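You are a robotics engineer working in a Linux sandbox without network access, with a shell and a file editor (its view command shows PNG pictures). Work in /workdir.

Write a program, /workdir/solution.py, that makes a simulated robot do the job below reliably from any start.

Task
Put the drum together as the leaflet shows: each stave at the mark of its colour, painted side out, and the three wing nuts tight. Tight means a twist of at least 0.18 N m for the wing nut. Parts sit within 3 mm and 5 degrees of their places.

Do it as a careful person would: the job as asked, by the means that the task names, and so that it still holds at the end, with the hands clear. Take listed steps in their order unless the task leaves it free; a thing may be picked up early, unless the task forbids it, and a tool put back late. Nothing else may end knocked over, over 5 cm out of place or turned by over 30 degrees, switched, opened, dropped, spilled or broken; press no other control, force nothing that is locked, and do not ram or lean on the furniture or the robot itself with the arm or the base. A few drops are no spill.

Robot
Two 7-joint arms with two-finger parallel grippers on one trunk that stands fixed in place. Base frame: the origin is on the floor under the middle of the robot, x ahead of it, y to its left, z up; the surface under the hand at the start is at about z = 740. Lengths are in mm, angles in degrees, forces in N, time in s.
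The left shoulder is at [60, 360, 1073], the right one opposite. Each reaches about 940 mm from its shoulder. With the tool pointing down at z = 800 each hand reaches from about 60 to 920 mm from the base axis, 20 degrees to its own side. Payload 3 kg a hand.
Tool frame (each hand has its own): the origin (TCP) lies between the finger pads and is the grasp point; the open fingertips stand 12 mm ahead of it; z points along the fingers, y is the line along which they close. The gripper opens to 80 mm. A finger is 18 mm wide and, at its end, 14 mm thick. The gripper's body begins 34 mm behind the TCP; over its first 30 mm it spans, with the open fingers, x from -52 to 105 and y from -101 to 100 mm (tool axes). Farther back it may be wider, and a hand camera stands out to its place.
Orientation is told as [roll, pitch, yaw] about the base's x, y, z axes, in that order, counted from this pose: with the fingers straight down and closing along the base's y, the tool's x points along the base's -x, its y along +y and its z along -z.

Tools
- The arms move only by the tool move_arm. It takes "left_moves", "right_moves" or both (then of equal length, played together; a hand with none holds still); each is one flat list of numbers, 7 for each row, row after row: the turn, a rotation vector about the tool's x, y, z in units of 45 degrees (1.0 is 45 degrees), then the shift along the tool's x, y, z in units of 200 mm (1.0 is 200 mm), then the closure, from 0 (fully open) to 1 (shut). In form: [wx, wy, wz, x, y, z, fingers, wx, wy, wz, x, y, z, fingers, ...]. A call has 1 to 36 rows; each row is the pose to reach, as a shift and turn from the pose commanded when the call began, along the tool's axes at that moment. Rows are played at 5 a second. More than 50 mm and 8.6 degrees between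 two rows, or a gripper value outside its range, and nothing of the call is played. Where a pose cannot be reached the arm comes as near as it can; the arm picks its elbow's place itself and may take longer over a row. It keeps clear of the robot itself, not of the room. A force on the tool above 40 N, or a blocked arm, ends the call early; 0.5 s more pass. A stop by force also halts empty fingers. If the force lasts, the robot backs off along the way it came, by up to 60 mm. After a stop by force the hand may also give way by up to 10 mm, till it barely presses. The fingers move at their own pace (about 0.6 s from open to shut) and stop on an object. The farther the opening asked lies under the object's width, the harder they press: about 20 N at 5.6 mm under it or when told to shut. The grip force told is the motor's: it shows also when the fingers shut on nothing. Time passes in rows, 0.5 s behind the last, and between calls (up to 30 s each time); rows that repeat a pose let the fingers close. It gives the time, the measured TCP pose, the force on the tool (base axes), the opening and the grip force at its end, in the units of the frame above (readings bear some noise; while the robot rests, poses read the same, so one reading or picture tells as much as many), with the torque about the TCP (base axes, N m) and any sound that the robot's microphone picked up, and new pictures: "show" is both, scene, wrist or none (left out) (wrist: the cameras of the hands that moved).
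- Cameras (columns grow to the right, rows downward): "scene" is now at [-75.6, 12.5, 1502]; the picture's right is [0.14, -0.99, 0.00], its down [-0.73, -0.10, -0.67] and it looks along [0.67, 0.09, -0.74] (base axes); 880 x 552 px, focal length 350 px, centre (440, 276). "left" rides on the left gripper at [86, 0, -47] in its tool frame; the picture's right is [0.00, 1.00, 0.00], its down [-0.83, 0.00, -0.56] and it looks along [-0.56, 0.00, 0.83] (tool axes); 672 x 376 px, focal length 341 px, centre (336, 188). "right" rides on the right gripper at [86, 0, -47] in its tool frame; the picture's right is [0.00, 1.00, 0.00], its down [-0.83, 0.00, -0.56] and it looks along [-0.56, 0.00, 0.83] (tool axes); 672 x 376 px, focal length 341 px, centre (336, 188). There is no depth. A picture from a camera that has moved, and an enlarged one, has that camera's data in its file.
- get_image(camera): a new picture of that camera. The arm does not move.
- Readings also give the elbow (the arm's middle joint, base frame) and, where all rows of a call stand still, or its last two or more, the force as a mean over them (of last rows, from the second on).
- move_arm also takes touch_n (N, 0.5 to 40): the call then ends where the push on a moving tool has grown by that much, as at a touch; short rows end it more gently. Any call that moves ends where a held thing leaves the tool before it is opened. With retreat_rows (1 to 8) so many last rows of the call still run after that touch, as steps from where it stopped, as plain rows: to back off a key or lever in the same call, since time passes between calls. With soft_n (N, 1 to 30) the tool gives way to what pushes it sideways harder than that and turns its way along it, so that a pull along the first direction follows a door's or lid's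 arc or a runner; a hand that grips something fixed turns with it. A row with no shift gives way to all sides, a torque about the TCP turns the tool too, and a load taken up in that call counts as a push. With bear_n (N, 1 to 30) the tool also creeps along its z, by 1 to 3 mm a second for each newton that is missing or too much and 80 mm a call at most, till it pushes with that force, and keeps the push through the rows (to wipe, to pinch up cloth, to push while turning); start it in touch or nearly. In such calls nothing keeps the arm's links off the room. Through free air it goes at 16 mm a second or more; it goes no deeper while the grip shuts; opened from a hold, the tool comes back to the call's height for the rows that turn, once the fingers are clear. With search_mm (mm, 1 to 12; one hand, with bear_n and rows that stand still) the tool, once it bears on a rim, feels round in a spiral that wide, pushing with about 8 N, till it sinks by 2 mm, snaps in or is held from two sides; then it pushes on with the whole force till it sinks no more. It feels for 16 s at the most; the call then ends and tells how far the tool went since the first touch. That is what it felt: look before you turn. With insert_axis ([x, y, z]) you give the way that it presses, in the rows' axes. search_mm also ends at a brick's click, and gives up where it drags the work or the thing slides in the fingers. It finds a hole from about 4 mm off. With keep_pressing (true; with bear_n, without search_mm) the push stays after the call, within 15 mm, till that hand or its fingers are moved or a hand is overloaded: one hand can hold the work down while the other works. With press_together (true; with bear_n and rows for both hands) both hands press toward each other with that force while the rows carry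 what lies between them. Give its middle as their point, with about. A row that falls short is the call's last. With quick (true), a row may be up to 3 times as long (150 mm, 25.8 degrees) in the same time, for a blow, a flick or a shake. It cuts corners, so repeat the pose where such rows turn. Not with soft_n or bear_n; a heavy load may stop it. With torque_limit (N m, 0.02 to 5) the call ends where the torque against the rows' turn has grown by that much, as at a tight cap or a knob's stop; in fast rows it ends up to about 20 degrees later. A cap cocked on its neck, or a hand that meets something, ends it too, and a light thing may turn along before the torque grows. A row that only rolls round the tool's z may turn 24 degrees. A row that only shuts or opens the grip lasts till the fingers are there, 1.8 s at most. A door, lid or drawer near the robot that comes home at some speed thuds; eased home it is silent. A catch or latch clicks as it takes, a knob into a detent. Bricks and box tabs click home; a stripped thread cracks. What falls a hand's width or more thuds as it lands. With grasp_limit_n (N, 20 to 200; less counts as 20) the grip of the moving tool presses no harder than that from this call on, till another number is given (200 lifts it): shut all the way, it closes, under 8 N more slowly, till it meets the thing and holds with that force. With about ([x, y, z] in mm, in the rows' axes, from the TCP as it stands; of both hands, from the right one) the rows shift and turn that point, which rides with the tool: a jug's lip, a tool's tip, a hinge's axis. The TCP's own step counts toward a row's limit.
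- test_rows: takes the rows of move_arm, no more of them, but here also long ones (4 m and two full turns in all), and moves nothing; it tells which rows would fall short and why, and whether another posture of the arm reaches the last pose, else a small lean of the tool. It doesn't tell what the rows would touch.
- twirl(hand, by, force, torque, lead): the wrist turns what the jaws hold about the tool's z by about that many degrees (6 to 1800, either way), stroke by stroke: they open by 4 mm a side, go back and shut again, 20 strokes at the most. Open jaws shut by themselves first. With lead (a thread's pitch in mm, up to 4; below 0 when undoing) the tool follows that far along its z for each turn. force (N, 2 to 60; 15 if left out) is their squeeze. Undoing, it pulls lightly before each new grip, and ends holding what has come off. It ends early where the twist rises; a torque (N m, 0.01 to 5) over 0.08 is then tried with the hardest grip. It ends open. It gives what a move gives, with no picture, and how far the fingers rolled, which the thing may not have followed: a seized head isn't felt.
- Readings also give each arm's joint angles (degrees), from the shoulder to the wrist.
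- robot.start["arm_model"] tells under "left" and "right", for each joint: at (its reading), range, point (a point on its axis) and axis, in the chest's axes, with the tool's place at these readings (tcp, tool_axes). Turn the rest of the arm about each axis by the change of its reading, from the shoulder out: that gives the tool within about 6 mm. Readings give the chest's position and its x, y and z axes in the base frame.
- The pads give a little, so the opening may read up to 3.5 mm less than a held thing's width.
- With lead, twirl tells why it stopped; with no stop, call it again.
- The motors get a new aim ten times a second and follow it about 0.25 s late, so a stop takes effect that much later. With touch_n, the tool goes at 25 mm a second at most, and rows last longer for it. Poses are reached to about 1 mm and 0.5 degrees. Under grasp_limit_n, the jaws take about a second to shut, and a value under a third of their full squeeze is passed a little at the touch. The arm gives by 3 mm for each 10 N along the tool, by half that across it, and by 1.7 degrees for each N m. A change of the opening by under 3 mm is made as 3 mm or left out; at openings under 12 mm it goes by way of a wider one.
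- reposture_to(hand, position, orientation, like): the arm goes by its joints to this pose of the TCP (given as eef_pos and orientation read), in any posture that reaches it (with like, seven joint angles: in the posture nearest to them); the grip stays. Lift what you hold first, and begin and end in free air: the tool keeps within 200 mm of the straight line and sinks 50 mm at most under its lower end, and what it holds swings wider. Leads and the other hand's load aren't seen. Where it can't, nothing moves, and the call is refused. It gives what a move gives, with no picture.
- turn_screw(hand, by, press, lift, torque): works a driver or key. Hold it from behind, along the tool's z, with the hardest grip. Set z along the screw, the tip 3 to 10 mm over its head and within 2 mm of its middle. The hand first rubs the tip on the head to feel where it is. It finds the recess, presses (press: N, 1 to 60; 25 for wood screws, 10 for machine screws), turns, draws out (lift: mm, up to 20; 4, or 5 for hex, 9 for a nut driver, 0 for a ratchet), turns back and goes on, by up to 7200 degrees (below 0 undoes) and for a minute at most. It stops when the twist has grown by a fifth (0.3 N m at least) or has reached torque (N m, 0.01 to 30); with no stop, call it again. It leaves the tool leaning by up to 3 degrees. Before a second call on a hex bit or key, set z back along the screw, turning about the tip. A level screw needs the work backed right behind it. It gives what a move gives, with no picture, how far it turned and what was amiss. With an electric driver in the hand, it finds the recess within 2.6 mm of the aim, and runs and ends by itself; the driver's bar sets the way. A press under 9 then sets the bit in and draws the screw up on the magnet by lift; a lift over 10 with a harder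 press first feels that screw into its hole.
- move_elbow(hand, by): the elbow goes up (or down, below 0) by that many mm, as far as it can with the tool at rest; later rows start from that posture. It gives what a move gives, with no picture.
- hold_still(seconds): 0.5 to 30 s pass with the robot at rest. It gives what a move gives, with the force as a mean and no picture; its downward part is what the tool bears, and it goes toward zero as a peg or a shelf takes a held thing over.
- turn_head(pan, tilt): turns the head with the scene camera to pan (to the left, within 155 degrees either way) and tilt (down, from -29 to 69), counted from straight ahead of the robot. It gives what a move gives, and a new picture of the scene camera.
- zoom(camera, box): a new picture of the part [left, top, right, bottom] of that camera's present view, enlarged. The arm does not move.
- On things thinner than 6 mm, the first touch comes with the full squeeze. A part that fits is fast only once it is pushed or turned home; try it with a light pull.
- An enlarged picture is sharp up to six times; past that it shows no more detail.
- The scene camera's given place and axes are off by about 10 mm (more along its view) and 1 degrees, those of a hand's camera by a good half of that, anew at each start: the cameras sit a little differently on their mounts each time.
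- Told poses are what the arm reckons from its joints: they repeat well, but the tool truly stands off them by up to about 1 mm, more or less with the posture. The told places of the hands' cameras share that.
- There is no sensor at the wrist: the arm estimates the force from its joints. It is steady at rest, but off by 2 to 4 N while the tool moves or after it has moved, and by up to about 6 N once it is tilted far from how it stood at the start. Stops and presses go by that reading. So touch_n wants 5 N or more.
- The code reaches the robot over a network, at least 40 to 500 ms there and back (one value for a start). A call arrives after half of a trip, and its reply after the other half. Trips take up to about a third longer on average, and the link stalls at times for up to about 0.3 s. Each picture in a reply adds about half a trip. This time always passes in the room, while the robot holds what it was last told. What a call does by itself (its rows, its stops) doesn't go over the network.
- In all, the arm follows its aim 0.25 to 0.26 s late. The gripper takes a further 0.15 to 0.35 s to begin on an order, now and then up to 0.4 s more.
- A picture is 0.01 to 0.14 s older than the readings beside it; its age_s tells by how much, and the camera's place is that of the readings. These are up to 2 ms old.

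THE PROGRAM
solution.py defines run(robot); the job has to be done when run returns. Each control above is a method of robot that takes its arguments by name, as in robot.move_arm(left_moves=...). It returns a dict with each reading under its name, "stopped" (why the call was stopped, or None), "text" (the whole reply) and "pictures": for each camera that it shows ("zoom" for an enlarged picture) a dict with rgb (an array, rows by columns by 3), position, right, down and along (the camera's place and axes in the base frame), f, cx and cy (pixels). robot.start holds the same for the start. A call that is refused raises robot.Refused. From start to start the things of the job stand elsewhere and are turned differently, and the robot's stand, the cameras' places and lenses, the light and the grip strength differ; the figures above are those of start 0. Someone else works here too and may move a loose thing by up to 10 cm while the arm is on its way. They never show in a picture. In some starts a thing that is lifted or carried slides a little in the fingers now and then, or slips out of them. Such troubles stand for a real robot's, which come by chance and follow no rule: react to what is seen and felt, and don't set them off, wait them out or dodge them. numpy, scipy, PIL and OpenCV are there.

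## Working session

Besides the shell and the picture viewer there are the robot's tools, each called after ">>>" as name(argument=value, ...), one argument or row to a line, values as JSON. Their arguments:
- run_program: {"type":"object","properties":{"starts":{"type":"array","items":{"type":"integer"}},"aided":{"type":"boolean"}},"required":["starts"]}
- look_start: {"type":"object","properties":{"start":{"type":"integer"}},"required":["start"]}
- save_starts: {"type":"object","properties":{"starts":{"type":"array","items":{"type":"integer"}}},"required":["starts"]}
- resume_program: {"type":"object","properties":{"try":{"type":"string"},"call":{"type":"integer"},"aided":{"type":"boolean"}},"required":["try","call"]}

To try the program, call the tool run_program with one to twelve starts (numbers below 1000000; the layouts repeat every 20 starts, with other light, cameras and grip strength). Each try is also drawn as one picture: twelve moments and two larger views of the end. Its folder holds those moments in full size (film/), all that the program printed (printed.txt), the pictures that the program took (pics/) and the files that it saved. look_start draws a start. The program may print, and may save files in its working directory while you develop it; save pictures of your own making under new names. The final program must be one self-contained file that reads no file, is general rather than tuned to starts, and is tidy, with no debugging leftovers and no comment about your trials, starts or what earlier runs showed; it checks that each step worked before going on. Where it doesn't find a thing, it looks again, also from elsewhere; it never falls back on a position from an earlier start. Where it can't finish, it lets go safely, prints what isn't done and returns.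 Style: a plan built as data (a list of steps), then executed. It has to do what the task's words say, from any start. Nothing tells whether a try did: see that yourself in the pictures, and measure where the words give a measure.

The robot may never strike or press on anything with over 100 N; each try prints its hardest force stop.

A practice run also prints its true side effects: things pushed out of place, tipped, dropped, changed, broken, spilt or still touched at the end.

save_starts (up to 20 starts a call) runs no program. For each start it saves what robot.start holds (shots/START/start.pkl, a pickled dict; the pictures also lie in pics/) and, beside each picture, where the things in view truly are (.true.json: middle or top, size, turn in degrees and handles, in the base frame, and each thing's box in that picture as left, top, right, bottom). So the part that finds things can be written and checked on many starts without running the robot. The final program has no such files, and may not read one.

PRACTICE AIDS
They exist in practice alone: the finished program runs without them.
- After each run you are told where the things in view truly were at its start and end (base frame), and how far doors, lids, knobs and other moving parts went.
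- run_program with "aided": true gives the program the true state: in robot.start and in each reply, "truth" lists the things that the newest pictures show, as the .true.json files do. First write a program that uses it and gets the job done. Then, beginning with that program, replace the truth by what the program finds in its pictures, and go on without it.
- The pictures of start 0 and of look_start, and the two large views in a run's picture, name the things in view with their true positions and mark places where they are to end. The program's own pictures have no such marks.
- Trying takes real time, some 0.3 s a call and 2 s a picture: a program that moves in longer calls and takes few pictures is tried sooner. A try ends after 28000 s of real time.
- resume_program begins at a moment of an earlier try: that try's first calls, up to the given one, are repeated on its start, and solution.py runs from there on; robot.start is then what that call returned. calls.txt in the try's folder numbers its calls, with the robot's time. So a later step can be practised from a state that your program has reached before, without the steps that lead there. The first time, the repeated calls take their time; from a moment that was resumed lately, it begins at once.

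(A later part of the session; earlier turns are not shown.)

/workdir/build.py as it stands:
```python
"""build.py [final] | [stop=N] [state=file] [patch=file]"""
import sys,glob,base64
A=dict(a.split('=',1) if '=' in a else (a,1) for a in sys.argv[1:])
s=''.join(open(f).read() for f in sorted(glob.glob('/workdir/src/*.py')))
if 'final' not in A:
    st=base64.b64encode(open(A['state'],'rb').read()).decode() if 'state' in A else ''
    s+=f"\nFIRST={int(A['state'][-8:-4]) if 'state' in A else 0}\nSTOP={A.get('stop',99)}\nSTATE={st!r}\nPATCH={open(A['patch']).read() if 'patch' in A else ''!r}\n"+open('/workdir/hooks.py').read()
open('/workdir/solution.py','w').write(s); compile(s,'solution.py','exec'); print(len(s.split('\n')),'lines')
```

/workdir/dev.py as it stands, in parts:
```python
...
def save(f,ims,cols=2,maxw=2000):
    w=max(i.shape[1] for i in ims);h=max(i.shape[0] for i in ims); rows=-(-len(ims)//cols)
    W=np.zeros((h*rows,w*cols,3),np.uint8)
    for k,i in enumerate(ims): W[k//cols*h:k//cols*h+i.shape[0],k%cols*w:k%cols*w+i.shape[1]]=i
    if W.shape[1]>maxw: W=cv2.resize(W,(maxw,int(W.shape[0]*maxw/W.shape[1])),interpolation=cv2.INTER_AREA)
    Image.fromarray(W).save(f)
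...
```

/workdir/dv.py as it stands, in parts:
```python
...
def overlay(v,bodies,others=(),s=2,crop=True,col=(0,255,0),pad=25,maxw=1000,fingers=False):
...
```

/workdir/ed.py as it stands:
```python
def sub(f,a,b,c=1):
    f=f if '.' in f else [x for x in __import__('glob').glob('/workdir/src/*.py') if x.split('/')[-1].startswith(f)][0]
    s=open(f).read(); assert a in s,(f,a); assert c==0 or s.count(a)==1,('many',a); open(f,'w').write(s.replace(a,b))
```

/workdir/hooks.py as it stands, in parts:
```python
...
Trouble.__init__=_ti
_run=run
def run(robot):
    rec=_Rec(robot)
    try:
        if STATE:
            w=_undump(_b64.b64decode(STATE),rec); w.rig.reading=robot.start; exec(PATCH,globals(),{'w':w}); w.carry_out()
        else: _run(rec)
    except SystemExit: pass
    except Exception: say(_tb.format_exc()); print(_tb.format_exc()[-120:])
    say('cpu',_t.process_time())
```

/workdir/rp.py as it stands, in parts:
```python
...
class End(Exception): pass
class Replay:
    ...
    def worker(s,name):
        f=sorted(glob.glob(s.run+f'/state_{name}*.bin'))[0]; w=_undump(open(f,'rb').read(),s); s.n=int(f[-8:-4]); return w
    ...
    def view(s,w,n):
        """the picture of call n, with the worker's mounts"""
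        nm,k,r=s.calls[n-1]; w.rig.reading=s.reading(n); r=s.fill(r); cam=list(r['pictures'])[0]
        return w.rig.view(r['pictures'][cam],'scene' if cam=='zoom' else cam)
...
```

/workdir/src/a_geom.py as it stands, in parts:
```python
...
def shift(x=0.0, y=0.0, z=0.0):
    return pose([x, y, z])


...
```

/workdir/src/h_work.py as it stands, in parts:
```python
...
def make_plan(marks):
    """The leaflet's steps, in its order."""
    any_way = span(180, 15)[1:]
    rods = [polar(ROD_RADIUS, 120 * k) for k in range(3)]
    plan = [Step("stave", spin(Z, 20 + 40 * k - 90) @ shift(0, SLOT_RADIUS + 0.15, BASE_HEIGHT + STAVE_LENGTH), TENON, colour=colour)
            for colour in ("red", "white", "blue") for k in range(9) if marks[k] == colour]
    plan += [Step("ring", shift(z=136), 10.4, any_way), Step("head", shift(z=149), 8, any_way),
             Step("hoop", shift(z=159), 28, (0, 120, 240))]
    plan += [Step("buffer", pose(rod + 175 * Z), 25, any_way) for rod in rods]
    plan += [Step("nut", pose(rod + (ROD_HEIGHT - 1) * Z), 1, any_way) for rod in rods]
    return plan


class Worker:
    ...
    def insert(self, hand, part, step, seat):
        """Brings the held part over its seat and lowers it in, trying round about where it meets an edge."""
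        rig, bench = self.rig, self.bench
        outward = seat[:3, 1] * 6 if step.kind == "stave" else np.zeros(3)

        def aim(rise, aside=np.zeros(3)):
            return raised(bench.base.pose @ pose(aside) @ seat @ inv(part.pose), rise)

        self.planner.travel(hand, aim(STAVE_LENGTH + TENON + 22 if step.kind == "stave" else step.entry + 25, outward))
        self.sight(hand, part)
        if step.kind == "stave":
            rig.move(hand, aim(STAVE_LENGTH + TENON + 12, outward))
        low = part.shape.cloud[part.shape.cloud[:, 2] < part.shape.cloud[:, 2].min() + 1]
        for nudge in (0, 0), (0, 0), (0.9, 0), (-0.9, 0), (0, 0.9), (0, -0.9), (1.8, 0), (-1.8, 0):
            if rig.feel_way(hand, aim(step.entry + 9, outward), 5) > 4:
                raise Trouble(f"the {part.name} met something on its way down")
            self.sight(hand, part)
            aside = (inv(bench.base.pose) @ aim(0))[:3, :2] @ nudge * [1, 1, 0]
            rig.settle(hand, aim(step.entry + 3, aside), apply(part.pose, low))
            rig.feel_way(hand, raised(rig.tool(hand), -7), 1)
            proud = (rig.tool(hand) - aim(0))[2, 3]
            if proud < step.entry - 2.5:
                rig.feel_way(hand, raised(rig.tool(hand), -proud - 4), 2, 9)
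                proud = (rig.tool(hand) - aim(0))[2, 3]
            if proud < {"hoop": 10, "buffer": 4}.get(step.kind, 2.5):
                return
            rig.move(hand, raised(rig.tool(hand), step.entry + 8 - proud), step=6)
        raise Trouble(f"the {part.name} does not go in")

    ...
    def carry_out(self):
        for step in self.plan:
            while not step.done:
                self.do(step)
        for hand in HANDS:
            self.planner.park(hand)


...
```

>>> run_program(
  starts=[1,4,14],
)

```text
start 1: the program ran to its end; ended at 530 s after 357 calls; force stops 0; side effects: tambora ring is still touched; picture: runs/023_start1/film.png
truly, at the start (base frame, mm): drum base middle [598.0, 55.0, 840.0], turned -90.0 degrees; red stave middle [635.0, 384.0, 814.0], turned -92.0 degrees; white stave middle [678.0, 305.0, 814.0], turned -92.0 degrees; blue stave middle [721.0, 225.0, 814.0], turned -92.0 degrees; red stave middle [675.0, 227.0, 814.0], turned -92.0 degrees; white stave middle [727.0, 381.0, 814.0], turned -92.0 degrees; blue stave middle [632.0, 306.0, 814.0], turned -92.0 degrees; red stave middle [724.0, 303.0, 814.0], turned -92.0 degrees; white stave middle [629.0, 228.0, 814.0], turned -92.0 degrees; blue stave middle [681.0, 383.0, 814.0], turned -92.0 degrees; bearing ring middle [477.0, -169.0, 750.0], turned 93.0 degrees; drum head middle [675.0, -150.0, 751.0], turned -90.0 degrees; tension hoop middle [483.0, 324.0, 748.0], turned -90.0 degrees; buffer middle [482.0, -291.0, 746.0], turned -161.0 degrees; buffer middle [401.0, -306.0, 746.0], turned -173.0 degrees; buffer middle [523.0, -333.0, 746.0], turned 19.0 degrees
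truly, at the end (base frame, mm): drum base middle [598.0, 55.0, 840.0], turned -90.0 degrees; red stave middle [617.0, 111.0, 820.0], turned 150.0 degrees; white stave middle [534.0, 14.0, 820.0], turned -50.0 degrees; blue stave middle [535.0, 97.0, 820.0], turned -130.0 degrees; red stave middle [616.0, -1.0, 820.0], turned 30.0 degrees; white stave middle [644.0, 32.0, 820.0], turned 70.0 degrees; blue stave middle [572.0, -8.0, 820.0], turned -10.0 degrees; red stave middle [519.0, 55.0, 820.0], turned -90.0 degrees; white stave middle [573.0, 119.0, 820.0], turned -170.0 degrees; blue stave middle [645.0, 76.0, 820.0], turned 109.0 degrees; bearing ring middle [582.0, 54.0, 905.0], turned 37.0 degrees; drum head middle [675.0, -150.0, 751.0], turned -90.0 degrees; tension hoop middle [483.0, 324.0, 748.0], turned -90.0 degrees; buffer middle [482.0, -291.0, 746.0], turned -161.0 degrees; buffer middle [401.0, -306.0, 746.0], turned -173.0 degrees; buffer middle [523.0, -333.0, 746.0], turned 19.0 degrees
, line 1422, in insert
    raise Trouble(f"the {part.name} does not go in")
<run_path>.Trouble: the ring does not go in

start 4: the program ran to its end; ended at 494 s after 321 calls; force stops 0; side effects: tambora ring is still touched; picture: runs/023_start4/film.png
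truly, at the start (base frame, mm): drum base middle [576.0, 108.0, 840.0], turned 4.0 degrees; red stave middle [658.0, 425.0, 814.0], turned -86.0 degrees; white stave middle [709.0, 350.0, 814.0], turned -86.0 degrees; blue stave middle [761.0, 276.0, 814.0], turned -86.0 degrees; red stave middle [715.0, 272.0, 814.0], turned -86.0 degrees; white stave middle [750.0, 431.0, 814.0], turned -86.0 degrees; blue stave middle [664.0, 347.0, 814.0], turned -86.0 degrees; red stave middle [755.0, 353.0, 814.0], turned -86.0 degrees; white stave middle [669.0, 269.0, 814.0], turned -86.0 degrees; blue stave middle [704.0, 428.0, 814.0], turned -86.0 degrees; bearing ring middle [513.0, -131.0, 750.0], turned -82.0 degrees; drum head middle [709.0, -111.0, 751.0], turned -93.0 degrees; tension hoop middle [508.0, 364.0, 748.0], turned 5.0 degrees; buffer middle [483.0, -259.0, 746.0], turned -51.0 degrees; buffer middle [527.0, -274.0, 746.0], turned -11.0 degrees; buffer middle [597.0, -264.0, 746.0], turned 176.0 degrees
truly, at the end (base frame, mm): drum base middle [576.0, 108.0, 840.0], turned 4.0 degrees; red stave middle [519.0, 123.0, 820.0], turned -115.0 degrees; white stave middle [622.0, 48.0, 820.0], turned 45.0 degrees; blue stave middle [551.0, 153.0, 820.0], turned -156.0 degrees; red stave middle [630.0, 131.0, 820.0], turned 125.0 degrees; white stave middle [594.0, 157.0, 820.0], turned 165.0 degrees; blue stave middle [540.0, 43.0, 820.0], turned -36.0 degrees; red stave middle [582.0, 31.0, 820.0], turned 3.0 degrees; white stave middle [515.0, 79.0, 820.0], turned -76.0 degrees; blue stave middle [641.0, 89.0, 820.0], turned 84.0 degrees; bearing ring middle [581.0, 96.0, 898.0], turned -73.0 degrees; drum head middle [709.0, -111.0, 751.0], turned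 -93.0 degrees; tension hoop middle [508.0, 364.0, 748.0], turned 5.0 degrees; buffer middle [483.0, -259.0, 746.0], turned -51.0 degrees; buffer middle [527.0, -274.0, 746.0], turned -11.0 degrees; buffer middle [597.0, -264.0, 746.0], turned 176.0 degrees
, line 1422, in insert
    raise Trouble(f"the {part.name} does not go in")
<run_path>.Trouble: the ring does not go in

start 14: the program ran to its end; ended at 508 s after 331 calls; force stops 0; side effects: tambora ring is still touched; picture: runs/023_start14/film.png
truly, at the start (base frame, mm): drum base middle [644.0, 5.0, 840.0], turned -90.0 degrees; red stave middle [667.0, 351.0, 814.0], turned -103.0 degrees; white stave middle [694.0, 265.0, 814.0], turned -103.0 degrees; blue stave middle [720.0, 178.0, 814.0], turned -103.0 degrees; red stave middle [676.0, 189.0, 814.0], turned -103.0 degrees; white stave middle [757.0, 330.0, 814.0], turned -103.0 degrees; blue stave middle [649.0, 275.0, 814.0], turned -103.0 degrees; red stave middle [738.0, 254.0, 814.0], turned -103.0 degrees; white stave middle [631.0, 200.0, 814.0], turned -103.0 degrees; blue stave middle [712.0, 341.0, 814.0], turned -103.0 degrees; bearing ring middle [534.0, -195.0, 750.0], turned -93.0 degrees; drum head middle [725.0, -200.0, 751.0], turned -90.0 degrees; tension hoop middle [544.0, 267.0, 748.0], turned -60.0 degrees; buffer middle [545.0, -354.0, 746.0], turned 163.0 degrees; buffer middle [454.0, 7.0, 746.0], turned 94.0 degrees; buffer middle [798.0, -351.0, 746.0], turned 3.0 degrees
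truly, at the end (base frame, mm): drum base middle [644.0, 5.0, 840.0], turned -90.0 degrees; red stave middle [662.0, 61.0, 820.0], turned 151.0 degrees; white stave middle [580.0, -36.0, 820.0], turned -50.0 degrees; blue stave middle [619.0, -58.0, 820.0], turned -10.0 degrees; red stave middle [663.0, -51.0, 820.0], turned 30.0 degrees; white stave middle [690.0, -17.0, 820.0], turned 70.0 degrees; blue stave middle [581.0, 46.0, 820.0], turned -130.0 degrees; red stave middle [565.0, 5.0, 820.0], turned -90.0 degrees; white stave middle [619.0, 69.0, 820.0], turned -170.0 degrees; blue stave middle [690.0, 27.0, 820.0], turned 110.0 degrees; bearing ring middle [629.0, 7.0, 905.0], turned -60.0 degrees; drum head middle [725.0, -200.0, 751.0], turned -90.0 degrees; tension hoop middle [544.0, 267.0, 748.0], turned -60.0 degrees; buffer middle [545.0, -354.0, 746.0], turned 163.0 degrees; buffer middle [454.0, 7.0, 746.0], turned 94.0 degrees; buffer middle [798.0, -351.0, 746.0], turned 3.0 degrees
, line 1422, in insert
    raise Trouble(f"the {part.name} does not go in")
<run_path>.Trouble: the ring does not go in
```

```bash
cd /workdir; cat > lg.py <<'EOF'
"""lg.py run from_step [to_step] [-q: no moves] [width]"""
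import sys,re
a=[x for x in sys.argv[1:] if x[0]!='-']; run=a[0]; lo=int(a[1]) if len(a)>1 else -1; hi=int(a[2]) if len(a)>2 else 99; W=int(a[3]) if len(a)>3 else 200
cur=-1
for l in open(f'/workdir/runs/{run}/log.txt'):
    m=re.match(r'== step (\d+)',l)
    if m: cur=int(m.group(1))
    if lo<=cur<=hi:
        if l.startswith('  #'):
            if '-q' in sys.argv: continue
            l=re.sub(r"'(left|right)_mean force: \[[^\]]*\]',? ?",'',l).replace('[]','')
            l=re.sub(r"stopped in row (\d+) \(\w+ hand\): the force on the tool changed by as much as was asked[^\"']*",r'TOUCH@\1',l)
            l=l.replace("'touch_n': ",'T').replace(', ',' ')
            if '-m' not in sys.argv: l=re.sub(r' M \[[^\]]*\]','',l)
        l=re.sub(r'\s+',' ',l).replace('[ ','[').replace(' ]',']')
        print(l.strip()[:W])
EOF
python lg.py 023_start1 9 | head -60; for s in 1 4 14; do python lg.py 023_start$s 0 8 | grep -c 'T7.0} .*TOUCH'; done
```

```text
== step 9 ring call 270 t 420.8
choose ring [477.75 -169.29 739.72] (0.71, 'left', 'grasp', array([-65.01, -17.42, 21. , -0. , -0. , -75.])) (1.1s)
# 271 l 17 t 426.4 [414.0 -188.7 797.3] [0.4 -0.4 -73.0] F [0.1 -1.1 -1.3] w 40.0 0.2
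spot ring True 0.74 at [478. -170.12 739.95] moved [0.25 -0.82 0.23] [-0.42 0.04 6.03] (0.1s)
# 273 l 2 t 427.6 [415.9 -196.1 787.0] [0.0 0.2 -67.1] F [-1.6 -0.8 -1.7] w 40.0 0.0
# 274 l 7 {T7.0} t 429.6 [416.0 -196.0 760.8] [0.0 0.2 -67.1] F [-0.1 -1.6 1.2] w 40.0 0.0
# 275 l 2 t 431.0 [416.1 -195.9 760.3] [0.0 0.2 -67.1] F [0.0 -1.3 0.6] w 20.4 42.8
# 276 l 5 t 432.5 [415.6 -195.8 784.7] [0.3 0.1 -67.1] F [0.5 -0.1 -2.4] w 20.4 44.1
# 277 l 21 t 437.9 [527.0 88.5 930.9] [-0.3 0.4 -120.4] F [-0.6 -0.7 -1.1] w 20.4 42.5
track_base [584.36 53.78 739.91 -0.06 0. -0.25] sup [0.54, 0.61] scene off [-1.04 -0.13 0.46 0.04 -0. 0.27] (0.3s)
track_held 0.39 [0.79, 0.26] moved [0.04 0.18 -0.54 -0.73 0.04 -0.2] (0.4s)
# 280 l 4 {T7.0} t 440.3 [527.2 87.9 914.7] [-0.6 0.8 -120.4] F [-0.8 -1.9 0.7] w 20.4 43.2
track_base [584.29 53.35 739.21 -0.06 -0.02 -0.64] sup [0.52, 0.66] scene off [-1.22 -0.65 -0.14 0.03 -0.02 -0.07] (0.3s)
track_held 0.38 [0.75, 0.31] moved [-0.27 0.45 0.88 0.44 1.08 0.08] (0.4s)
# 283 l 3 t 442.4 [525.7 88.3 909.3] [-0.5 -0.3 -120.9] F [-0.4 -1.2 -0.4] w 20.4 42.7
# 284 l 4 t 443.7 [526.1 88.5 910.0] [-0.5 -0.3 -120.9] F [-0.1 -1.0 -1.7] w 20.4 43.2
# 285 l 7 {T7.0} t 445.7 [525.9 88.7 902.9] [-0.6 -0.3 -120.9] F [-0.3 -0.2 -1.5] w 20.4 43.0
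# 286 l 6 {T9} t 447.4 [526.3 88.7 899.1] [0.0 0.0 -120.8] F [-1.4 -0.1 -0.6] w 20.4 42.4 ["TOUCH@6's line as far along as the tool got"]
# 287 l 4 t 448.8 [526.0 88.5 914.1] [-0.6 -0.3 -120.8] F [-0.9 -1.7 -2.2] w 20.4 42.9
# 288 l 1 {T7.0} t 449.6 [525.7 88.4 916.2] [0.1 -0.4 -120.8] F [-0.2 -1.2 -2.0] w 20.4 43.5
track_base [583.85 53.68 738.73 -0.01 -0.01 -0.56] sup [0.51, 0.66] scene off [-1.88 -0.52 -0.2 0.05 -0.02 -0.01] (0.3s)
track_held 0.39 [0.71, 0.28] moved [-0.13 -0.26 0.43 -0.26 0.53 0.02] (0.4s)
# 291 l 3 t 451.7 [526.0 88.7 909.1] [-0.8 -0.9 -120.4] F [-0.5 -2.1 -0.7] w 20.4 43.5
# 292 l 4 t 453.1 [526.0 88.2 909.2] [-0.8 -0.9 -120.4] F [-0.7 0.1 -0.7] w 20.4 43.2
# 293 l 4 t 454.4 [525.5 88.5 909.6] [-0.5 -0.6 -120.9] F [-0.3 -1.1 0.3] w 20.4 42.7
# 294 l 3 t 455.6 [525.8 88.5 909.3] [-1.1 -0.9 -120.9] F [-1.1 -1.5 -0.4] w 20.4 43.0
# 295 l 7 {T7.0} t 457.6 [525.6 88.7 901.8] [-1.0 -0.9 -120.9] F [-1.2 -1.9 -1.0] w 20.4 43.4
# 296 l 5 {T9} t 459.1 [526.1 88.5 899.6] [-0.6 -0.6 -120.8] F [-1.6 -1.2 1.5] w 20.4 43.3 ["TOUCH@5's line as far along as the tool got"]
# 297 l 4 t 460.5 [525.6 88.9 913.6] [-0.9 -0.8 -120.8] F [0.6 -1.1 -2.2] w 20.4 42.8
# 298 l 1 {T7.0} t 461.3 [525.7 88.8 915.2] [-0.7 -1.2 -120.3] F [0.0 -1.4 -2.6] w 20.4 43.5
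track_base [583.79 53.59 738.24 -0.04 -0.03 -0.53] sup [0.41, 0.68] scene off [-1.56 -0.42 0.22 -0.03 0.03 0.4] (0.3s)
track_held 0.4 [0.72, 0.29] moved [-0.27 -0.2 -0.56 -0.48 0.01 -0.12] (0.4s)
# 301 l 3 t 463.4 [526.5 88.9 908.4] [-1.1 -0.8 -120.8] F [-0.1 -0.3 -1.8] w 20.4 43.4
# 302 l 3 t 464.6 [526.5 89.8 908.7] [-1.1 -0.8 -120.8] F [-1.5 -1.1 -0.5] w 20.4 43.4
# 303 l 3 t 465.7 [526.5 89.1 908.6] [-1.1 -0.8 -120.8] F [-1.3 0.3 -0.1] w 20.4 42.5
# 304 l 3 t 466.9 [526.4 89.3 908.3] [-1.1 -0.8 -120.8] F [-1.4 -1.1 -0.6] w 20.4 42.8
# 305 l 7 {T7.0} t 468.9 [526.3 89.0 901.2] [-1.1 -0.8 -120.8] F [0.5 -1.4 -0.4] w 20.4 42.4
# 306 l 6 {T9} t 470.5 [526.5 89.2 899.8] [-0.7 -0.8 -120.7] F [-0.4 -0.5 1.6] w 20.4 43.0 ["TOUCH@5's line as far along as the tool got"]
# 307 l 4 t 471.8 [526.4 89.5 912.3] [-1.0 -1.0 -120.7] F [-0.2 -2.2 -2.0] w 20.4 43.1
# 308 l 1 {T7.0} t 472.6 [526.2 88.4 914.3] [-1.0 -1.0 -120.7] F [0.5 -1.5 -1.2] w 20.4 43.1
track_base [583.96 53.45 738.34 -0.02 -0.05 -0.44] sup [0.51, 0.68] scene off [-1.97 -0.62 -0.4 0.03 -0.03 0.05] (0.5s)
track_held 0.4 [0.69, 0.3] moved [-0.3 0.27 0.33 0.41 0.66 0.15] (0.4s)
# 311 l 3 t 475.0 [524.9 88.7 909.1] [-0.8 -1.4 -120.7] F [-0.1 -1.2 -1.9] w 20.4 42.7
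# 312 l 3 t 476.1 [525.6 87.5 908.7] [-0.9 -1.4 -120.2] F [-1.0 -1.4 -2.5] w 20.4 43.0
# 313 l 4 t 477.5 [525.3 87.7 908.9] [-0.7 -1.8 -120.7] F [-0.5 -0.5 -1.8] w 20.4 42.8
# 314 l 3 t 478.7 [525.7 88.0 908.6] [-0.4 -1.5 -120.2] F [0.6 -1.3 -1.4] w 20.4 43.0
# 315 l 7 {T7.0} t 480.7 [525.5 88.2 901.3] [-0.4 -1.5 -120.2] F [-0.2 -1.0 -1.3] w 20.4 42.6
# 316 l 5 {T9} t 482.2 [526.0 87.9 899.2] [-0.4 -0.9 -120.2] F [-1.1 -1.9 -1.1] w 20.4 43.0 ["TOUCH@5's line as far along as the tool got"]
# 317 l 4 t 483.5 [525.8 88.2 913.4] [-0.9 -1.2 -120.2] F [-0.4 -0.9 -1.6] w 20.4 43.0
# 318 l 1 {T7.0} t 484.3 [525.6 89.2 914.8] [-0.7 -1.7 -120.7] F [-0.8 -1.1 -2.1] w 20.4 43.5
track_base [583.93 53.44 738.47 -0.03 -0.06 -0.54] sup [0.51, 0.68] scene off [-2.03 -0.56 -0.28 0.03 -0.03 -0.] (0.3s)
track_held 0.4 [0.7, 0.3] moved [-0.63 0.12 -0.18 0.12 0.42 -0.55] (0.4s)
# 321 l 3 t 486.4 [527.3 88.4 909.0] [-0.5 -2.1 -121.2] F [-1.0 -1.1 -2.0] w 20.4 42.9
# 322 l 3 t 487.6 [526.9 89.4 908.5] [-0.5 -2.1 -121.2] F [-0.7 -2.1 -1.6] w 20.4 43.1
# 323 l 4 t 489.0 [526.5 88.5 908.8] [-0.2 -1.8 -120.7] F [-1.3 -1.4 -2.3] w 20.4 43.4
# 324 l 3 t 490.2 [527.3 89.6 908.3] [-0.7 -2.1 -121.2] F [-1.3 -1.4 -0.6] w 20.4 43.5
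# 325 l 7 {T7.0} t 492.3 [527.1 89.7 901.8] [-0.7 -2.1 -121.2] F [0.6 -0.5 -0.8] w 20.4 43.2
# 326 l 6 {T9} t 493.9 [527.5 89.0 899.3] [-0.4 -1.6 -121.1] F [-0.2 0.4 0.3] w 20.4 43.3 ["TOUCH@5's line as far along as the tool got"]
# 327 l 4 t 495.2 [527.8 89.5 913.5] [-0.9 -1.9 -121.1] F [0.3 -1.7 -1.9] w 20.4 43.0
# 328 l 1 {T7.0} t 496.0 [526.1 89.5 914.2] [-0.3 -2.0 -121.1] F [0.4 -1.4 -1.4] w 20.4 42.7
4
1
3Exception ignored on flushing sys.stdout:
BrokenPipeError: [Errno 32] Broken pipe
```

```bash
cd /workdir; cat > t4.py <<'EOF'
from rp import *
R=Replay('023_start1'); w=R.worker('09'); ims=[]
f=Worker.sight
def g(s,hand,part):
    n=R.n; r=f(s,hand,part)
    for k in n+1,n+2:
        v=R.view(w,k); ims.append(overlay(v,[part,w.bench.base],w.bench.bodies,maxw=900)); ims.append(overlay(v,[],crop=False,maxw=900) if 0 else cv2.resize(v.rgb,None,fx=900/v.size[0],fy=900/v.size[0]))
    if len(ims)>=8: raise End()
    return r
Worker.sight=g
try: w.carry_out()
except End: pass
save('v/a.png',ims[4:],2)
EOF
python t4.py >/dev/null
```

```text
(no output)
```

View /workdir/v/a.png

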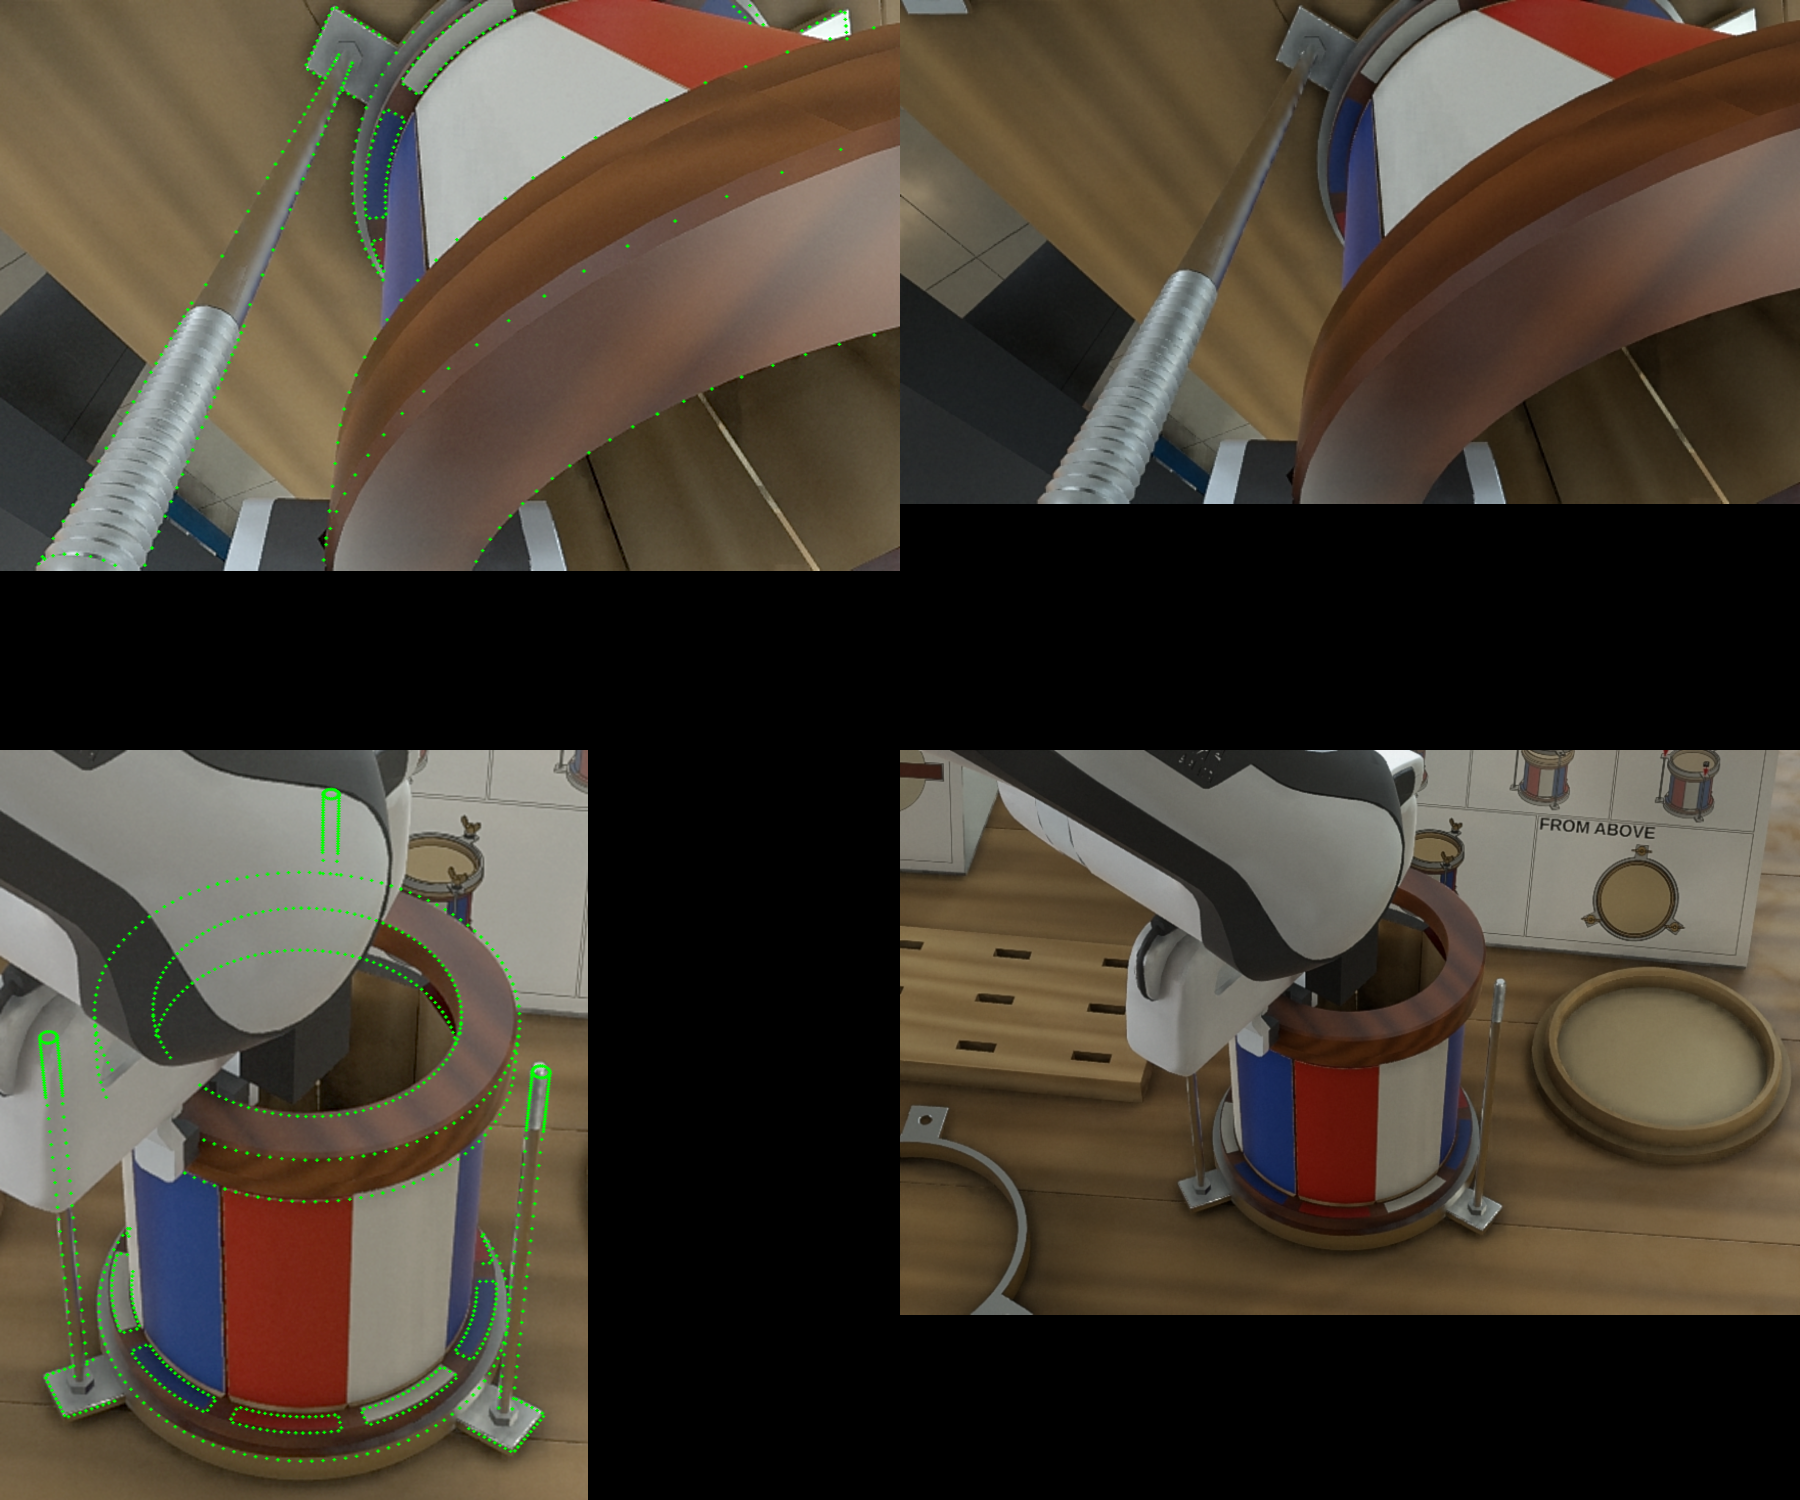

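```bash
cd /workdir; python - <<'EOF'
from ed import sub
sub('hooks.py',"w.rig.reading=robot.start; exec(","w.rig.reading=robot.start; _replan(w); exec(")
sub('hooks.py',"_run=run\n","_run=run\ndef _replan(w):\n    for a,b in zip(w.plan,make_plan(w.bench.marks)): a.__dict__={**b.__dict__,**{k:v for k,v in a.__dict__.items() if k in('part','done')}}\n")
sub('h_','shift(z=136), 10.4','shift(z=138), 8.4')
sub('h_','shift(z=149), 8','shift(z=151), 8')
sub('h_','shift(z=159), 28','shift(z=161), 26')
sub('h_','175 * Z), 25','177 * Z), 23')
sub('h_','''{"hoop": 10, "buffer": 4}.get(step.kind, 2.5)''','''{"hoop": 10, "stave": 2.5}.get(step.kind, 6)''')
EOF
python build.py state=runs/023_start1/state_09_0270.bin stop=15
```

```text
1597 lines
```

>>> resume_program(
  try="runs/023_start1",
  call=270,
)

```text
start 1: the program ran to its end; ended at 668 s after 160 calls; force stops 0; side effects: none; picture: runs/024_start1/film.png
truly, at the start (base frame, mm): drum base middle [598.0, 55.0, 840.0], turned -90.0 degrees; red stave middle [635.0, 384.0, 814.0], turned -92.0 degrees; white stave middle [678.0, 305.0, 814.0], turned -92.0 degrees; blue stave middle [721.0, 225.0, 814.0], turned -92.0 degrees; red stave middle [675.0, 227.0, 814.0], turned -92.0 degrees; white stave middle [727.0, 381.0, 814.0], turned -92.0 degrees; blue stave middle [632.0, 306.0, 814.0], turned -92.0 degrees; red stave middle [724.0, 303.0, 814.0], turned -92.0 degrees; white stave middle [629.0, 228.0, 814.0], turned -92.0 degrees; blue stave middle [681.0, 383.0, 814.0], turned -92.0 degrees; bearing ring middle [477.0, -169.0, 750.0], turned 93.0 degrees; drum head middle [675.0, -150.0, 751.0], turned -90.0 degrees; tension hoop middle [483.0, 324.0, 748.0], turned -90.0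 degrees; buffer middle [482.0, -291.0, 746.0], turned -161.0 degrees; buffer middle [401.0, -306.0, 746.0], turned -173.0 degrees; buffer middle [523.0, -333.0, 746.0], turned 19.0 degrees
truly, at the end (base frame, mm): drum base middle [598.0, 55.0, 840.0], turned -91.0 degrees; red stave middle [617.0, 111.0, 820.0], turned 150.0 degrees; white stave middle [534.0, 15.0, 820.0], turned -51.0 degrees; blue stave middle [535.0, 98.0, 820.0], turned -131.0 degrees; red stave middle [616.0, 0.0, 820.0], turned 29.0 degrees; white stave middle [644.0, 33.0, 820.0], turned 69.0 degrees; blue stave middle [572.0, -7.0, 820.0], turned -10.0 degrees; red stave middle [519.0, 56.0, 820.0], turned -91.0 degrees; white stave middle [574.0, 120.0, 820.0], turned -171.0 degrees; blue stave middle [645.0, 77.0, 820.0], turned 109.0 degrees; bearing ring middle [584.0, 57.0, 890.0], turned 42.0 degrees; drum head middle [584.0, 57.0, 905.0], turned -98.0 degrees; tension hoop middle [577.0, 67.0, 911.0], turned 29.0 degrees; buffer middle [534.0, -29.0, 925.0], turned -147.0 degrees; buffer middle [684.0, 54.0, 925.0], turned -134.0 degrees; buffer middle [536.0, 142.0, 925.0], turned 144.0 degrees
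```

```bash
cd /workdir; python lg.py 024_start1 9 | cut -c1-170 | awk '/^# / && !/T[0-9]|w (0|7|5|19|20)\.[0-9] / {next} {print}' | head -150
```

```text
== step 9 ring call 270 t 420.9
choose ring [477.75 -169.29 739.72] (0.69, 'left', 'grasp', array([-65.01, -17.42, 21. , -0. , -0. , -75.])) (1.2s)
spot ring True 0.73 at [478.24 -170.1 740.47] moved [0.49 -0.8 0.75] [-0.36 -0.05 3.08] (0.1s)
# 274 l 7 {T7.0} t 429.7 [414.6 -192.9 762.2] [0.1 -0.1 -70.0] F [0.0 -1.6 1.0] w 40.0 0.0
# 275 l 2 t 431.0 [414.6 -192.9 762.1] [0.0 -0.1 -70.0] F [0.0 -0.7 0.9] w 20.8 42.9
# 276 l 5 t 432.6 [415.0 -193.1 785.5] [0.0 -0.1 -70.0] F [0.4 0.0 -2.6] w 20.8 43.1
# 277 l 21 t 437.6 [527.8 87.6 933.7] [-0.6 0.6 -120.4] F [-1.0 0.1 -1.0] w 20.8 43.0
track_base [584.16 53.62 739.9 -0.03 0.04 -0.62] sup [0.53, 0.64] scene off [-0.91 -0.34 0.22 0.05 -0. -0.02] (0.2s)
track_held 0.38 [0.77, 0.25] moved [0.05 0.38 -0.16 -0.42 -0.04 0.28] (0.3s)
# 280 l 4 {T7.0} t 439.7 [526.6 88.4 917.8] [-0.6 0.6 -120.4] F [-2.0 -2.2 -0.5] w 20.8 43.0
track_base [583.9 53.41 739.17 -0.06 0.01 -0.64] sup [0.53, 0.65] scene off [-1.42 -0.64 -0.25 0.05 -0. -0.1] (0.2s)
track_held 0.39 [0.77, 0.31] moved [0.12 0.13 1.11 0.22 1.31 0.31] (0.3s)
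# 283 l 3 t 441.6 [525.5 88.1 911.4] [-0.2 -1.1 -119.9] F [-1.0 -0.8 -1.2] w 20.8 43.5
# 284 l 7 {T7.0} t 443.6 [525.2 87.8 904.2] [-0.2 -1.1 -119.9] F [-1.5 -1.1 -1.5] w 20.8 42.9
# 285 l 5 {T9} t 445.4 [525.4 87.2 901.2] [-0.1 -0.7 -119.8] F [-1.1 -0.7 0.7] w 20.8 42.9 ["TOUCH@5's line as far along as the tool got"]
spot ring True 0.46 at [583.58 52.6 877.75] moved [-0.35 -0.97 0.58] [0.08 -0.16 4.89] (0.1s)
== step 10 head call 288 t 448.3
choose head [674.91 -150.82 740.66] (0.73, 'right', 'grasp', array([-63.57, -36.7 , 24. , 0. , -0. , 120.])) (0.5s)
# 290 r 26 t 460.4 [612.2 -188.3 802.3] [0.0 -0.1 121.0] F [0.7 -0.1 0.8] w 19.8 0.1
spot head True 0.52 at [675.35 -151.1 740.39] moved [0.44 -0.28 -0.27] [0.19 0.47 5.04] (0.1s)
# 292 r 2 t 461.5 [616.5 -194.8 790.8] [0.0 -0.1 125.9] F [-0.1 -0.1 0.7] w 19.8 0.2
# 293 r 7 {T7.0} t 463.5 [615.9 -194.4 765.5] [0.0 -0.1 125.8] F [0.5 -0.1 0.2] w 19.8 0.1
track_base [583.84 54.92 739.08 -0.1 0.06 -0.49] sup [0.56, 0.65] scene off [-1.5 0.88 -0.31 0.01 0.01 -0.] (0.3s)
track_held 0.32 [0.41, 0.25] moved [-0.03 -0.73 0.69 0.25 0.34 0.03] (0.5s)
# 299 r 4 {T7.0} t 473.1 [519.4 18.1 932.0] [0.0 0.7 119.2] F [0.8 0.3 0.4] w 6.0 42.5
track_base [583.99 55.18 738.78 -0.11 0.09 -0.55] sup [0.54, 0.69] scene off [-1.39 1.04 -0.39 0. -0. -0.04] (0.3s)
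track_held 0.31 [0.42, 0.24] moved [-0.02 -0.41 0.3 0.03 0.19 0.05] (0.4s)
# 306 r 7 {T7.0} t 481.1 [519.0 18.8 919.2] [0.4 0.4 119.7] F [-0.6 -0.4 1.4] w 6.0 43.1
# 307 r 5 {T9} t 482.6 [519.3 19.1 919.1] [0.6 0.4 119.7] F [0.4 -0.6 2.1] w 6.0 42.7 ["TOUCH@4's line as far along as the tool got"]
spot head True 0.46 at [582.82 57.27 889.54] moved [-1.4 1.8 -0.24] [0.84 -0.4 2.03] (0.2s)
== step 11 hoop call 310 t 485.4
choose hoop [471.04 322.65 740.44] (1.05, 'left', 'grasp', array([-71.36, 41.2 , 19. , -0. , -0. , -120.])) (0.4s)
spot hoop False 0.01 at [471.04 322.65 740.44] moved [0. 0. 0.] [0. -0. 0.] (0.1s)
find_missing [('hoop', [461.0, 268.0, 740.0, -0.0, -0.0, -2.0])] (0.3s)
choose hoop [461.1 268.17 739.54] (1.03, 'left', 'grasp', array([-71.36, 41.2 , 19. , -0. , -0. , -120.])) (0.3s)
spot hoop False 0.04 at [461.1 268.17 739.54] moved [0. 0. 0.] [-0. -0. -0.] (0.1s)
find_missing [('hoop', [457.0, 251.0, 740.0, -0.0, 0.0, -3.0])] (0.3s)
choose hoop [457.19 250.71 739.7] (1.03, 'left', 'grasp', array([-71.36, 41.2 , 19. , -0. , -0. , -120.])) (0.4s)
spot hoop True 0.82 at [457.07 250.1 739.6] moved [-0.12 -0.61 -0.1] [-0.29 0.27 0.13] (0.1s)
# 319 l 7 {T7.0} t 505.3 [388.1 293.8 757.9] [0.2 0.0 -122.6] F [0.0 -1.6 -0.9] w 17.8 0.1
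track_base [585.17 54.32 738.71 -0.1 0.09 -0.53] sup [0.62, 0.73] scene off [-0.54 0.31 -0.05 -0.01 0.02 -0.07] (0.3s)
track_held 0.58 [0.9, 0.45] moved [-1.75 0.5 1.07 0.67 0.71 1.19] (0.4s)
# 325 l 4 {T7.0} t 516.4 [582.9 -28.6 953.6] [1.2 0.1 0.6] F [0.6 -1.0 -1.0] w 4.8 42.7
track_base [585.07 54.22 738.72 -0.1 0.09 -0.63] sup [0.68, 0.69] scene off [-0.54 0.28 -0.31 -0. -0.01 -0.1] (0.3s)
track_held 0.6 [0.88, 0.48] moved [0.37 -0.09 -0.12 0.03 -0.04 0.02] (0.4s)
# 332 l 7 {T7.0} t 524.5 [583.6 -28.3 940.8] [0.8 -0.1 0.5] F [-0.3 -0.3 -1.9] w 4.8 43.0
# 333 l 13 {T9} t 527.1 [584.1 -28.7 928.9] [0.8 -0.1 0.5] F [-0.4 -0.7 -0.6] w 4.8 42.9 ["TOUCH@10's line as far along as the tool got"]
spot hoop True 0.71 at [585.67 55.44 900.24] moved [0.33 0.95 0.52] [-0. -0.18 0.06] (0.1s)
== step 12 buffer call 336 t 530.0
choose buffer [401.69 -306.46 739.8] (1.14, 'left', 'grasp', array([0., 0., 15., 0., -0., 120.])) (2.1s)
spot buffer True 0.83 at [400.69 -307.26 739.78] moved [-1. -0.8 -0.02] [0.07 0.72 -3.8] (0.1s)
# 340 l 7 {T7.0} t 541.3 [400.4 -307.5 754.7] [0.3 -0.1 -129.7] F [-0.6 -1.0 -0.5] w 33.8 0.0
track_base [585.08 54.21 738.84 -0.11 0.11 -0.58] sup [0.63, 0.49] scene off [-0.65 0.18 -0.01 0.01 0.03 -0.13] (0.3s)
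track_held 0.59 [0.66, 0.42] moved [-3.36 0.38 1.76 -0.04 2.81 0.06] (0.2s)
# 346 l 3 {T7.0} t 551.8 [683.9 56.1 964.0] [0.0 -2.6 -90.7] F [-0.7 -1.0 -1.0] w 18.6 42.5
track_base [585. 53.66 738.61 -0.13 0.09 -0.36] sup [0.62, 0.56] scene off [-0.89 -0.31 -0.09 0. 0.02 0.13] (0.2s)
track_held 0.6 [0.6, 0.21] moved [4.07 0.31 -2.58 -0.33 -2.54 0.08] (0.2s)
# 353 l 7 {T7.0} t 559.4 [683.3 52.1 948.5] [0.2 0.0 -90.2] F [-0.4 -1.8 1.1] w 18.6 43.3
# 354 l 12 {T9} t 562.4 [683.7 52.1 933.6] [0.2 0.0 -90.2] F [0.0 -2.7 1.1] w 18.6 42.9 ["TOUCH@12's line as far along as the tool got"]
spot buffer True 0.56 at [684.32 49.63 916.38] moved [0.04 -3.81 0.91] [-1.3 -0.75 -7.07] (0.1s)
== step 13 buffer call 357 t 565.4
choose buffer [523.77 -334.18 739.79] (0.94, 'right', 'grasp', array([0., 0., 15., -0., -0., -60.])) (1.2s)
spot buffer True 0.85 at [523.66 -332.42 739.58] moved [-0.11 1.76 -0.21] [0.28 -0.27 7.19] (0.1s)
# 362 r 7 {T7.0} t 579.5 [523.5 -332.7 754.3] [0.1 0.0 -4.7] F [1.3 0.5 2.3] w 34.0 0.1
track_base [586.23 54.03 738.59 -0.13 0.09 -0.6] sup [0.64, 0.29] scene off [0.31 0.12 -0.08 -0.01 0.02 -0.05] (0.2s)
track_held 0.64 [0.65, 0.46] moved [1.71 -0.25 -1.2 0.89 0.03 -0.1] (0.2s)
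# 368 r 4 {T7.0} t 590.2 [537.3 141.6 961.3] [1.1 0.3 119.8] F [0.3 0.0 0.4] w 18.8 43.2
track_base [586.53 54.22 738.59 -0.14 0.1 -0.63] sup [0.66, 0.15] scene off [0.68 0.28 -0.25 -0.01 -0. -0.07] (0.2s)
track_held 0.72 [0.7, 0.51] moved [0.03 -0.33 -0.12 0.23 0.48 -0.03] (0.2s)
# 375 r 7 {T7.0} t 598.0 [537.1 142.3 953.9] [1.4 -0.2 119.4] F [1.0 -1.3 1.5] w 18.8 43.1 ["TOUCH@7's line as far along as the tool got"]
# 377 r 1 {T7.0} t 599.9 [536.7 141.8 960.9] [1.4 -0.2 119.4] F [0.8 -0.5 -0.9] w 18.8 43.1
track_base [586.05 54.52 738.7 -0.14 0.1 -0.64] sup [0.65, 0.17] scene off [0.23 0.6 -0.1 -0. 0. -0.04] (0.2s)
track_held 0.72 [0.69, 0.52] moved [-0.42 0.33 0.15 -0.19 -0.03 0.14] (0.2s)
# 382 r 7 {T7.0} t 605.2 [537.4 142.9 954.0] [1.4 -0.2 119.4] F [0.6 -1.0 0.8] w 18.8 42.9 ["TOUCH@7's line as far along as the tool got"]
# 384 r 1 {T7.0} t 607.1 [536.6 142.4 961.0] [1.1 0.0 119.8] F [0.1 0.6 -1.3] w 18.8 43.2
track_base [586.26 54.49 738.77 -0.15 0.11 -0.63] sup [0.64, 0.13] scene off [0.56 0.55 -0.25 -0.02 0.01 -0.07] (0.2s)
track_held 0.71 [0.7, 0.5] moved [0.11 -0.09 0.13 0.11 -0.14 0.04] (0.2s)
# 391 r 7 {T7.0} t 614.9 [537.8 142.5 953.8] [1.7 0.2 119.8] F [-0.4 0.6 0.6] w 18.8 43.3 ["TOUCH@7's line as far along as the tool got"]
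# 393 r 1 {T7.0} t 616.9 [537.0 142.6 961.1] [1.2 0.0 119.8] F [0.2 0.8 -0.4] w 18.8 43.2
track_base [586.02 54.48 738.81 -0.15 0.11 -0.62] sup [0.66, 0.19] scene off [0.23 0.41 -0.03 -0.02 0. -0.06] (0.3s)
track_held 0.72 [0.73, 0.41] moved [-0.31 0.11 -0.07 -0.4 0.26 0.03] (0.3s)
# 398 r 7 {T7.0} t 622.0 [536.7 143.2 953.8] [0.9 -0.1 119.4] F [-0.2 -0.3 0.2] w 18.8 42.4 ["TOUCH@6's line as far along as the tool got"]
# 400 r 1 {T7.0} t 623.9 [536.5 141.8 961.3] [0.9 -0.1 119.9] F [0.6 0.5 -0.8] w 18.8 42.6
track_base [586.08 54.55 738.92 -0.15 0.12 -0.68] sup [0.65, 0.17] scene off [0.45 0.62 -0.15 -0.02 0.01 -0.07] (0.3s)
track_held 0.68 [0.69, 0.39] moved [-0.02 0.03 0.4 0.19 -0.31 -0.01] (0.2s)
# 407 r 7 {T7.0} t 631.8 [535.7 141.7 949.2] [1.1 -0.2 119.9] F [-2.1 0.4 1.4] w 18.8 42.6
# 408 r 12 {T9} t 634.8 [535.6 142.4 933.5] [1.0 -0.1 119.9] F [-3.8 -1.0 2.3] w 18.8 42.9 ["TOUCH@12's line as far along as the tool got"]
spot buffer True 0.63 at [534.67 143.7 916.39] moved [-3.3 2.36 0.6] [0.4 -0.1 -3.67] (0.1s)
== step 14 buffer call 411 t 638.0
choose buffer [482.91 -291.73 739.88] (0.87, 'right', 'grasp', array([0., 0., 15., -0., -0., -60.])) (0.7s)
spot buffer True 0.86 at [482.21 -289.72 739.44] moved [-0.7 2.01 -0.45] [0.66 0.25 6.23] (0.1s)
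# 415 r 7 {T7.0} t 646.8 [482.0 -290.4 754.5] [-0.3 0.1 46.4] F [0.3 -0.3 0.5] w 33.8 0.0
track_base [584.08 55.82 739.19 -0.1 0.27 -0.32] sup [0.61, 0.56] scene off [-1.06 1.01 -0.28 0. 0.04 0.27] (0.3s)
track_held 0.54 [0.53, 0.41] moved [0.21 0.04 -0.41 0.21 0.38 0.08] (0.2s)
# 421 r 4 {T7.0} t 656.1 [535.3 -29.5 963.5] [0.3 0.4 59.6] F [0.4 0.7 1.5] w 18.6 43.4
track_base [583.83 55.56 739.46 -0.06 0.43 -0.28] sup [0.64, 0.53] scene off [-0.96 0.81 -0.19 0.04 0.03 0.35] (0.3s)
track_held 0.53 [0.51, 0.46] moved [0.58 -0.54 -0.38 0.75 -0.58 0.17] (0.3s)
# 426 r 7 {T7.0} t 661.4 [534.5 -29.3 949.5] [1.2 0.4 60.2] F [0.0 -1.1 1.6] w 18.6 42.8
# 427 r 12 {T9} t 664.6 [534.5 -29.5 933.2] [1.1 0.4 60.1] F [-0.5 0.3 2.4] w 18.6 43.2 ["TOUCH@12's line as far along as the tool got"]
spot buffer True 0.66 at [534.65 -27.85 917.02] moved [-0.6 1.91 0.1] [-0.26 -0.5 4.42] (0.1s)
== step 15 nut call 430 t 667.5
cpu 22.592113063
```

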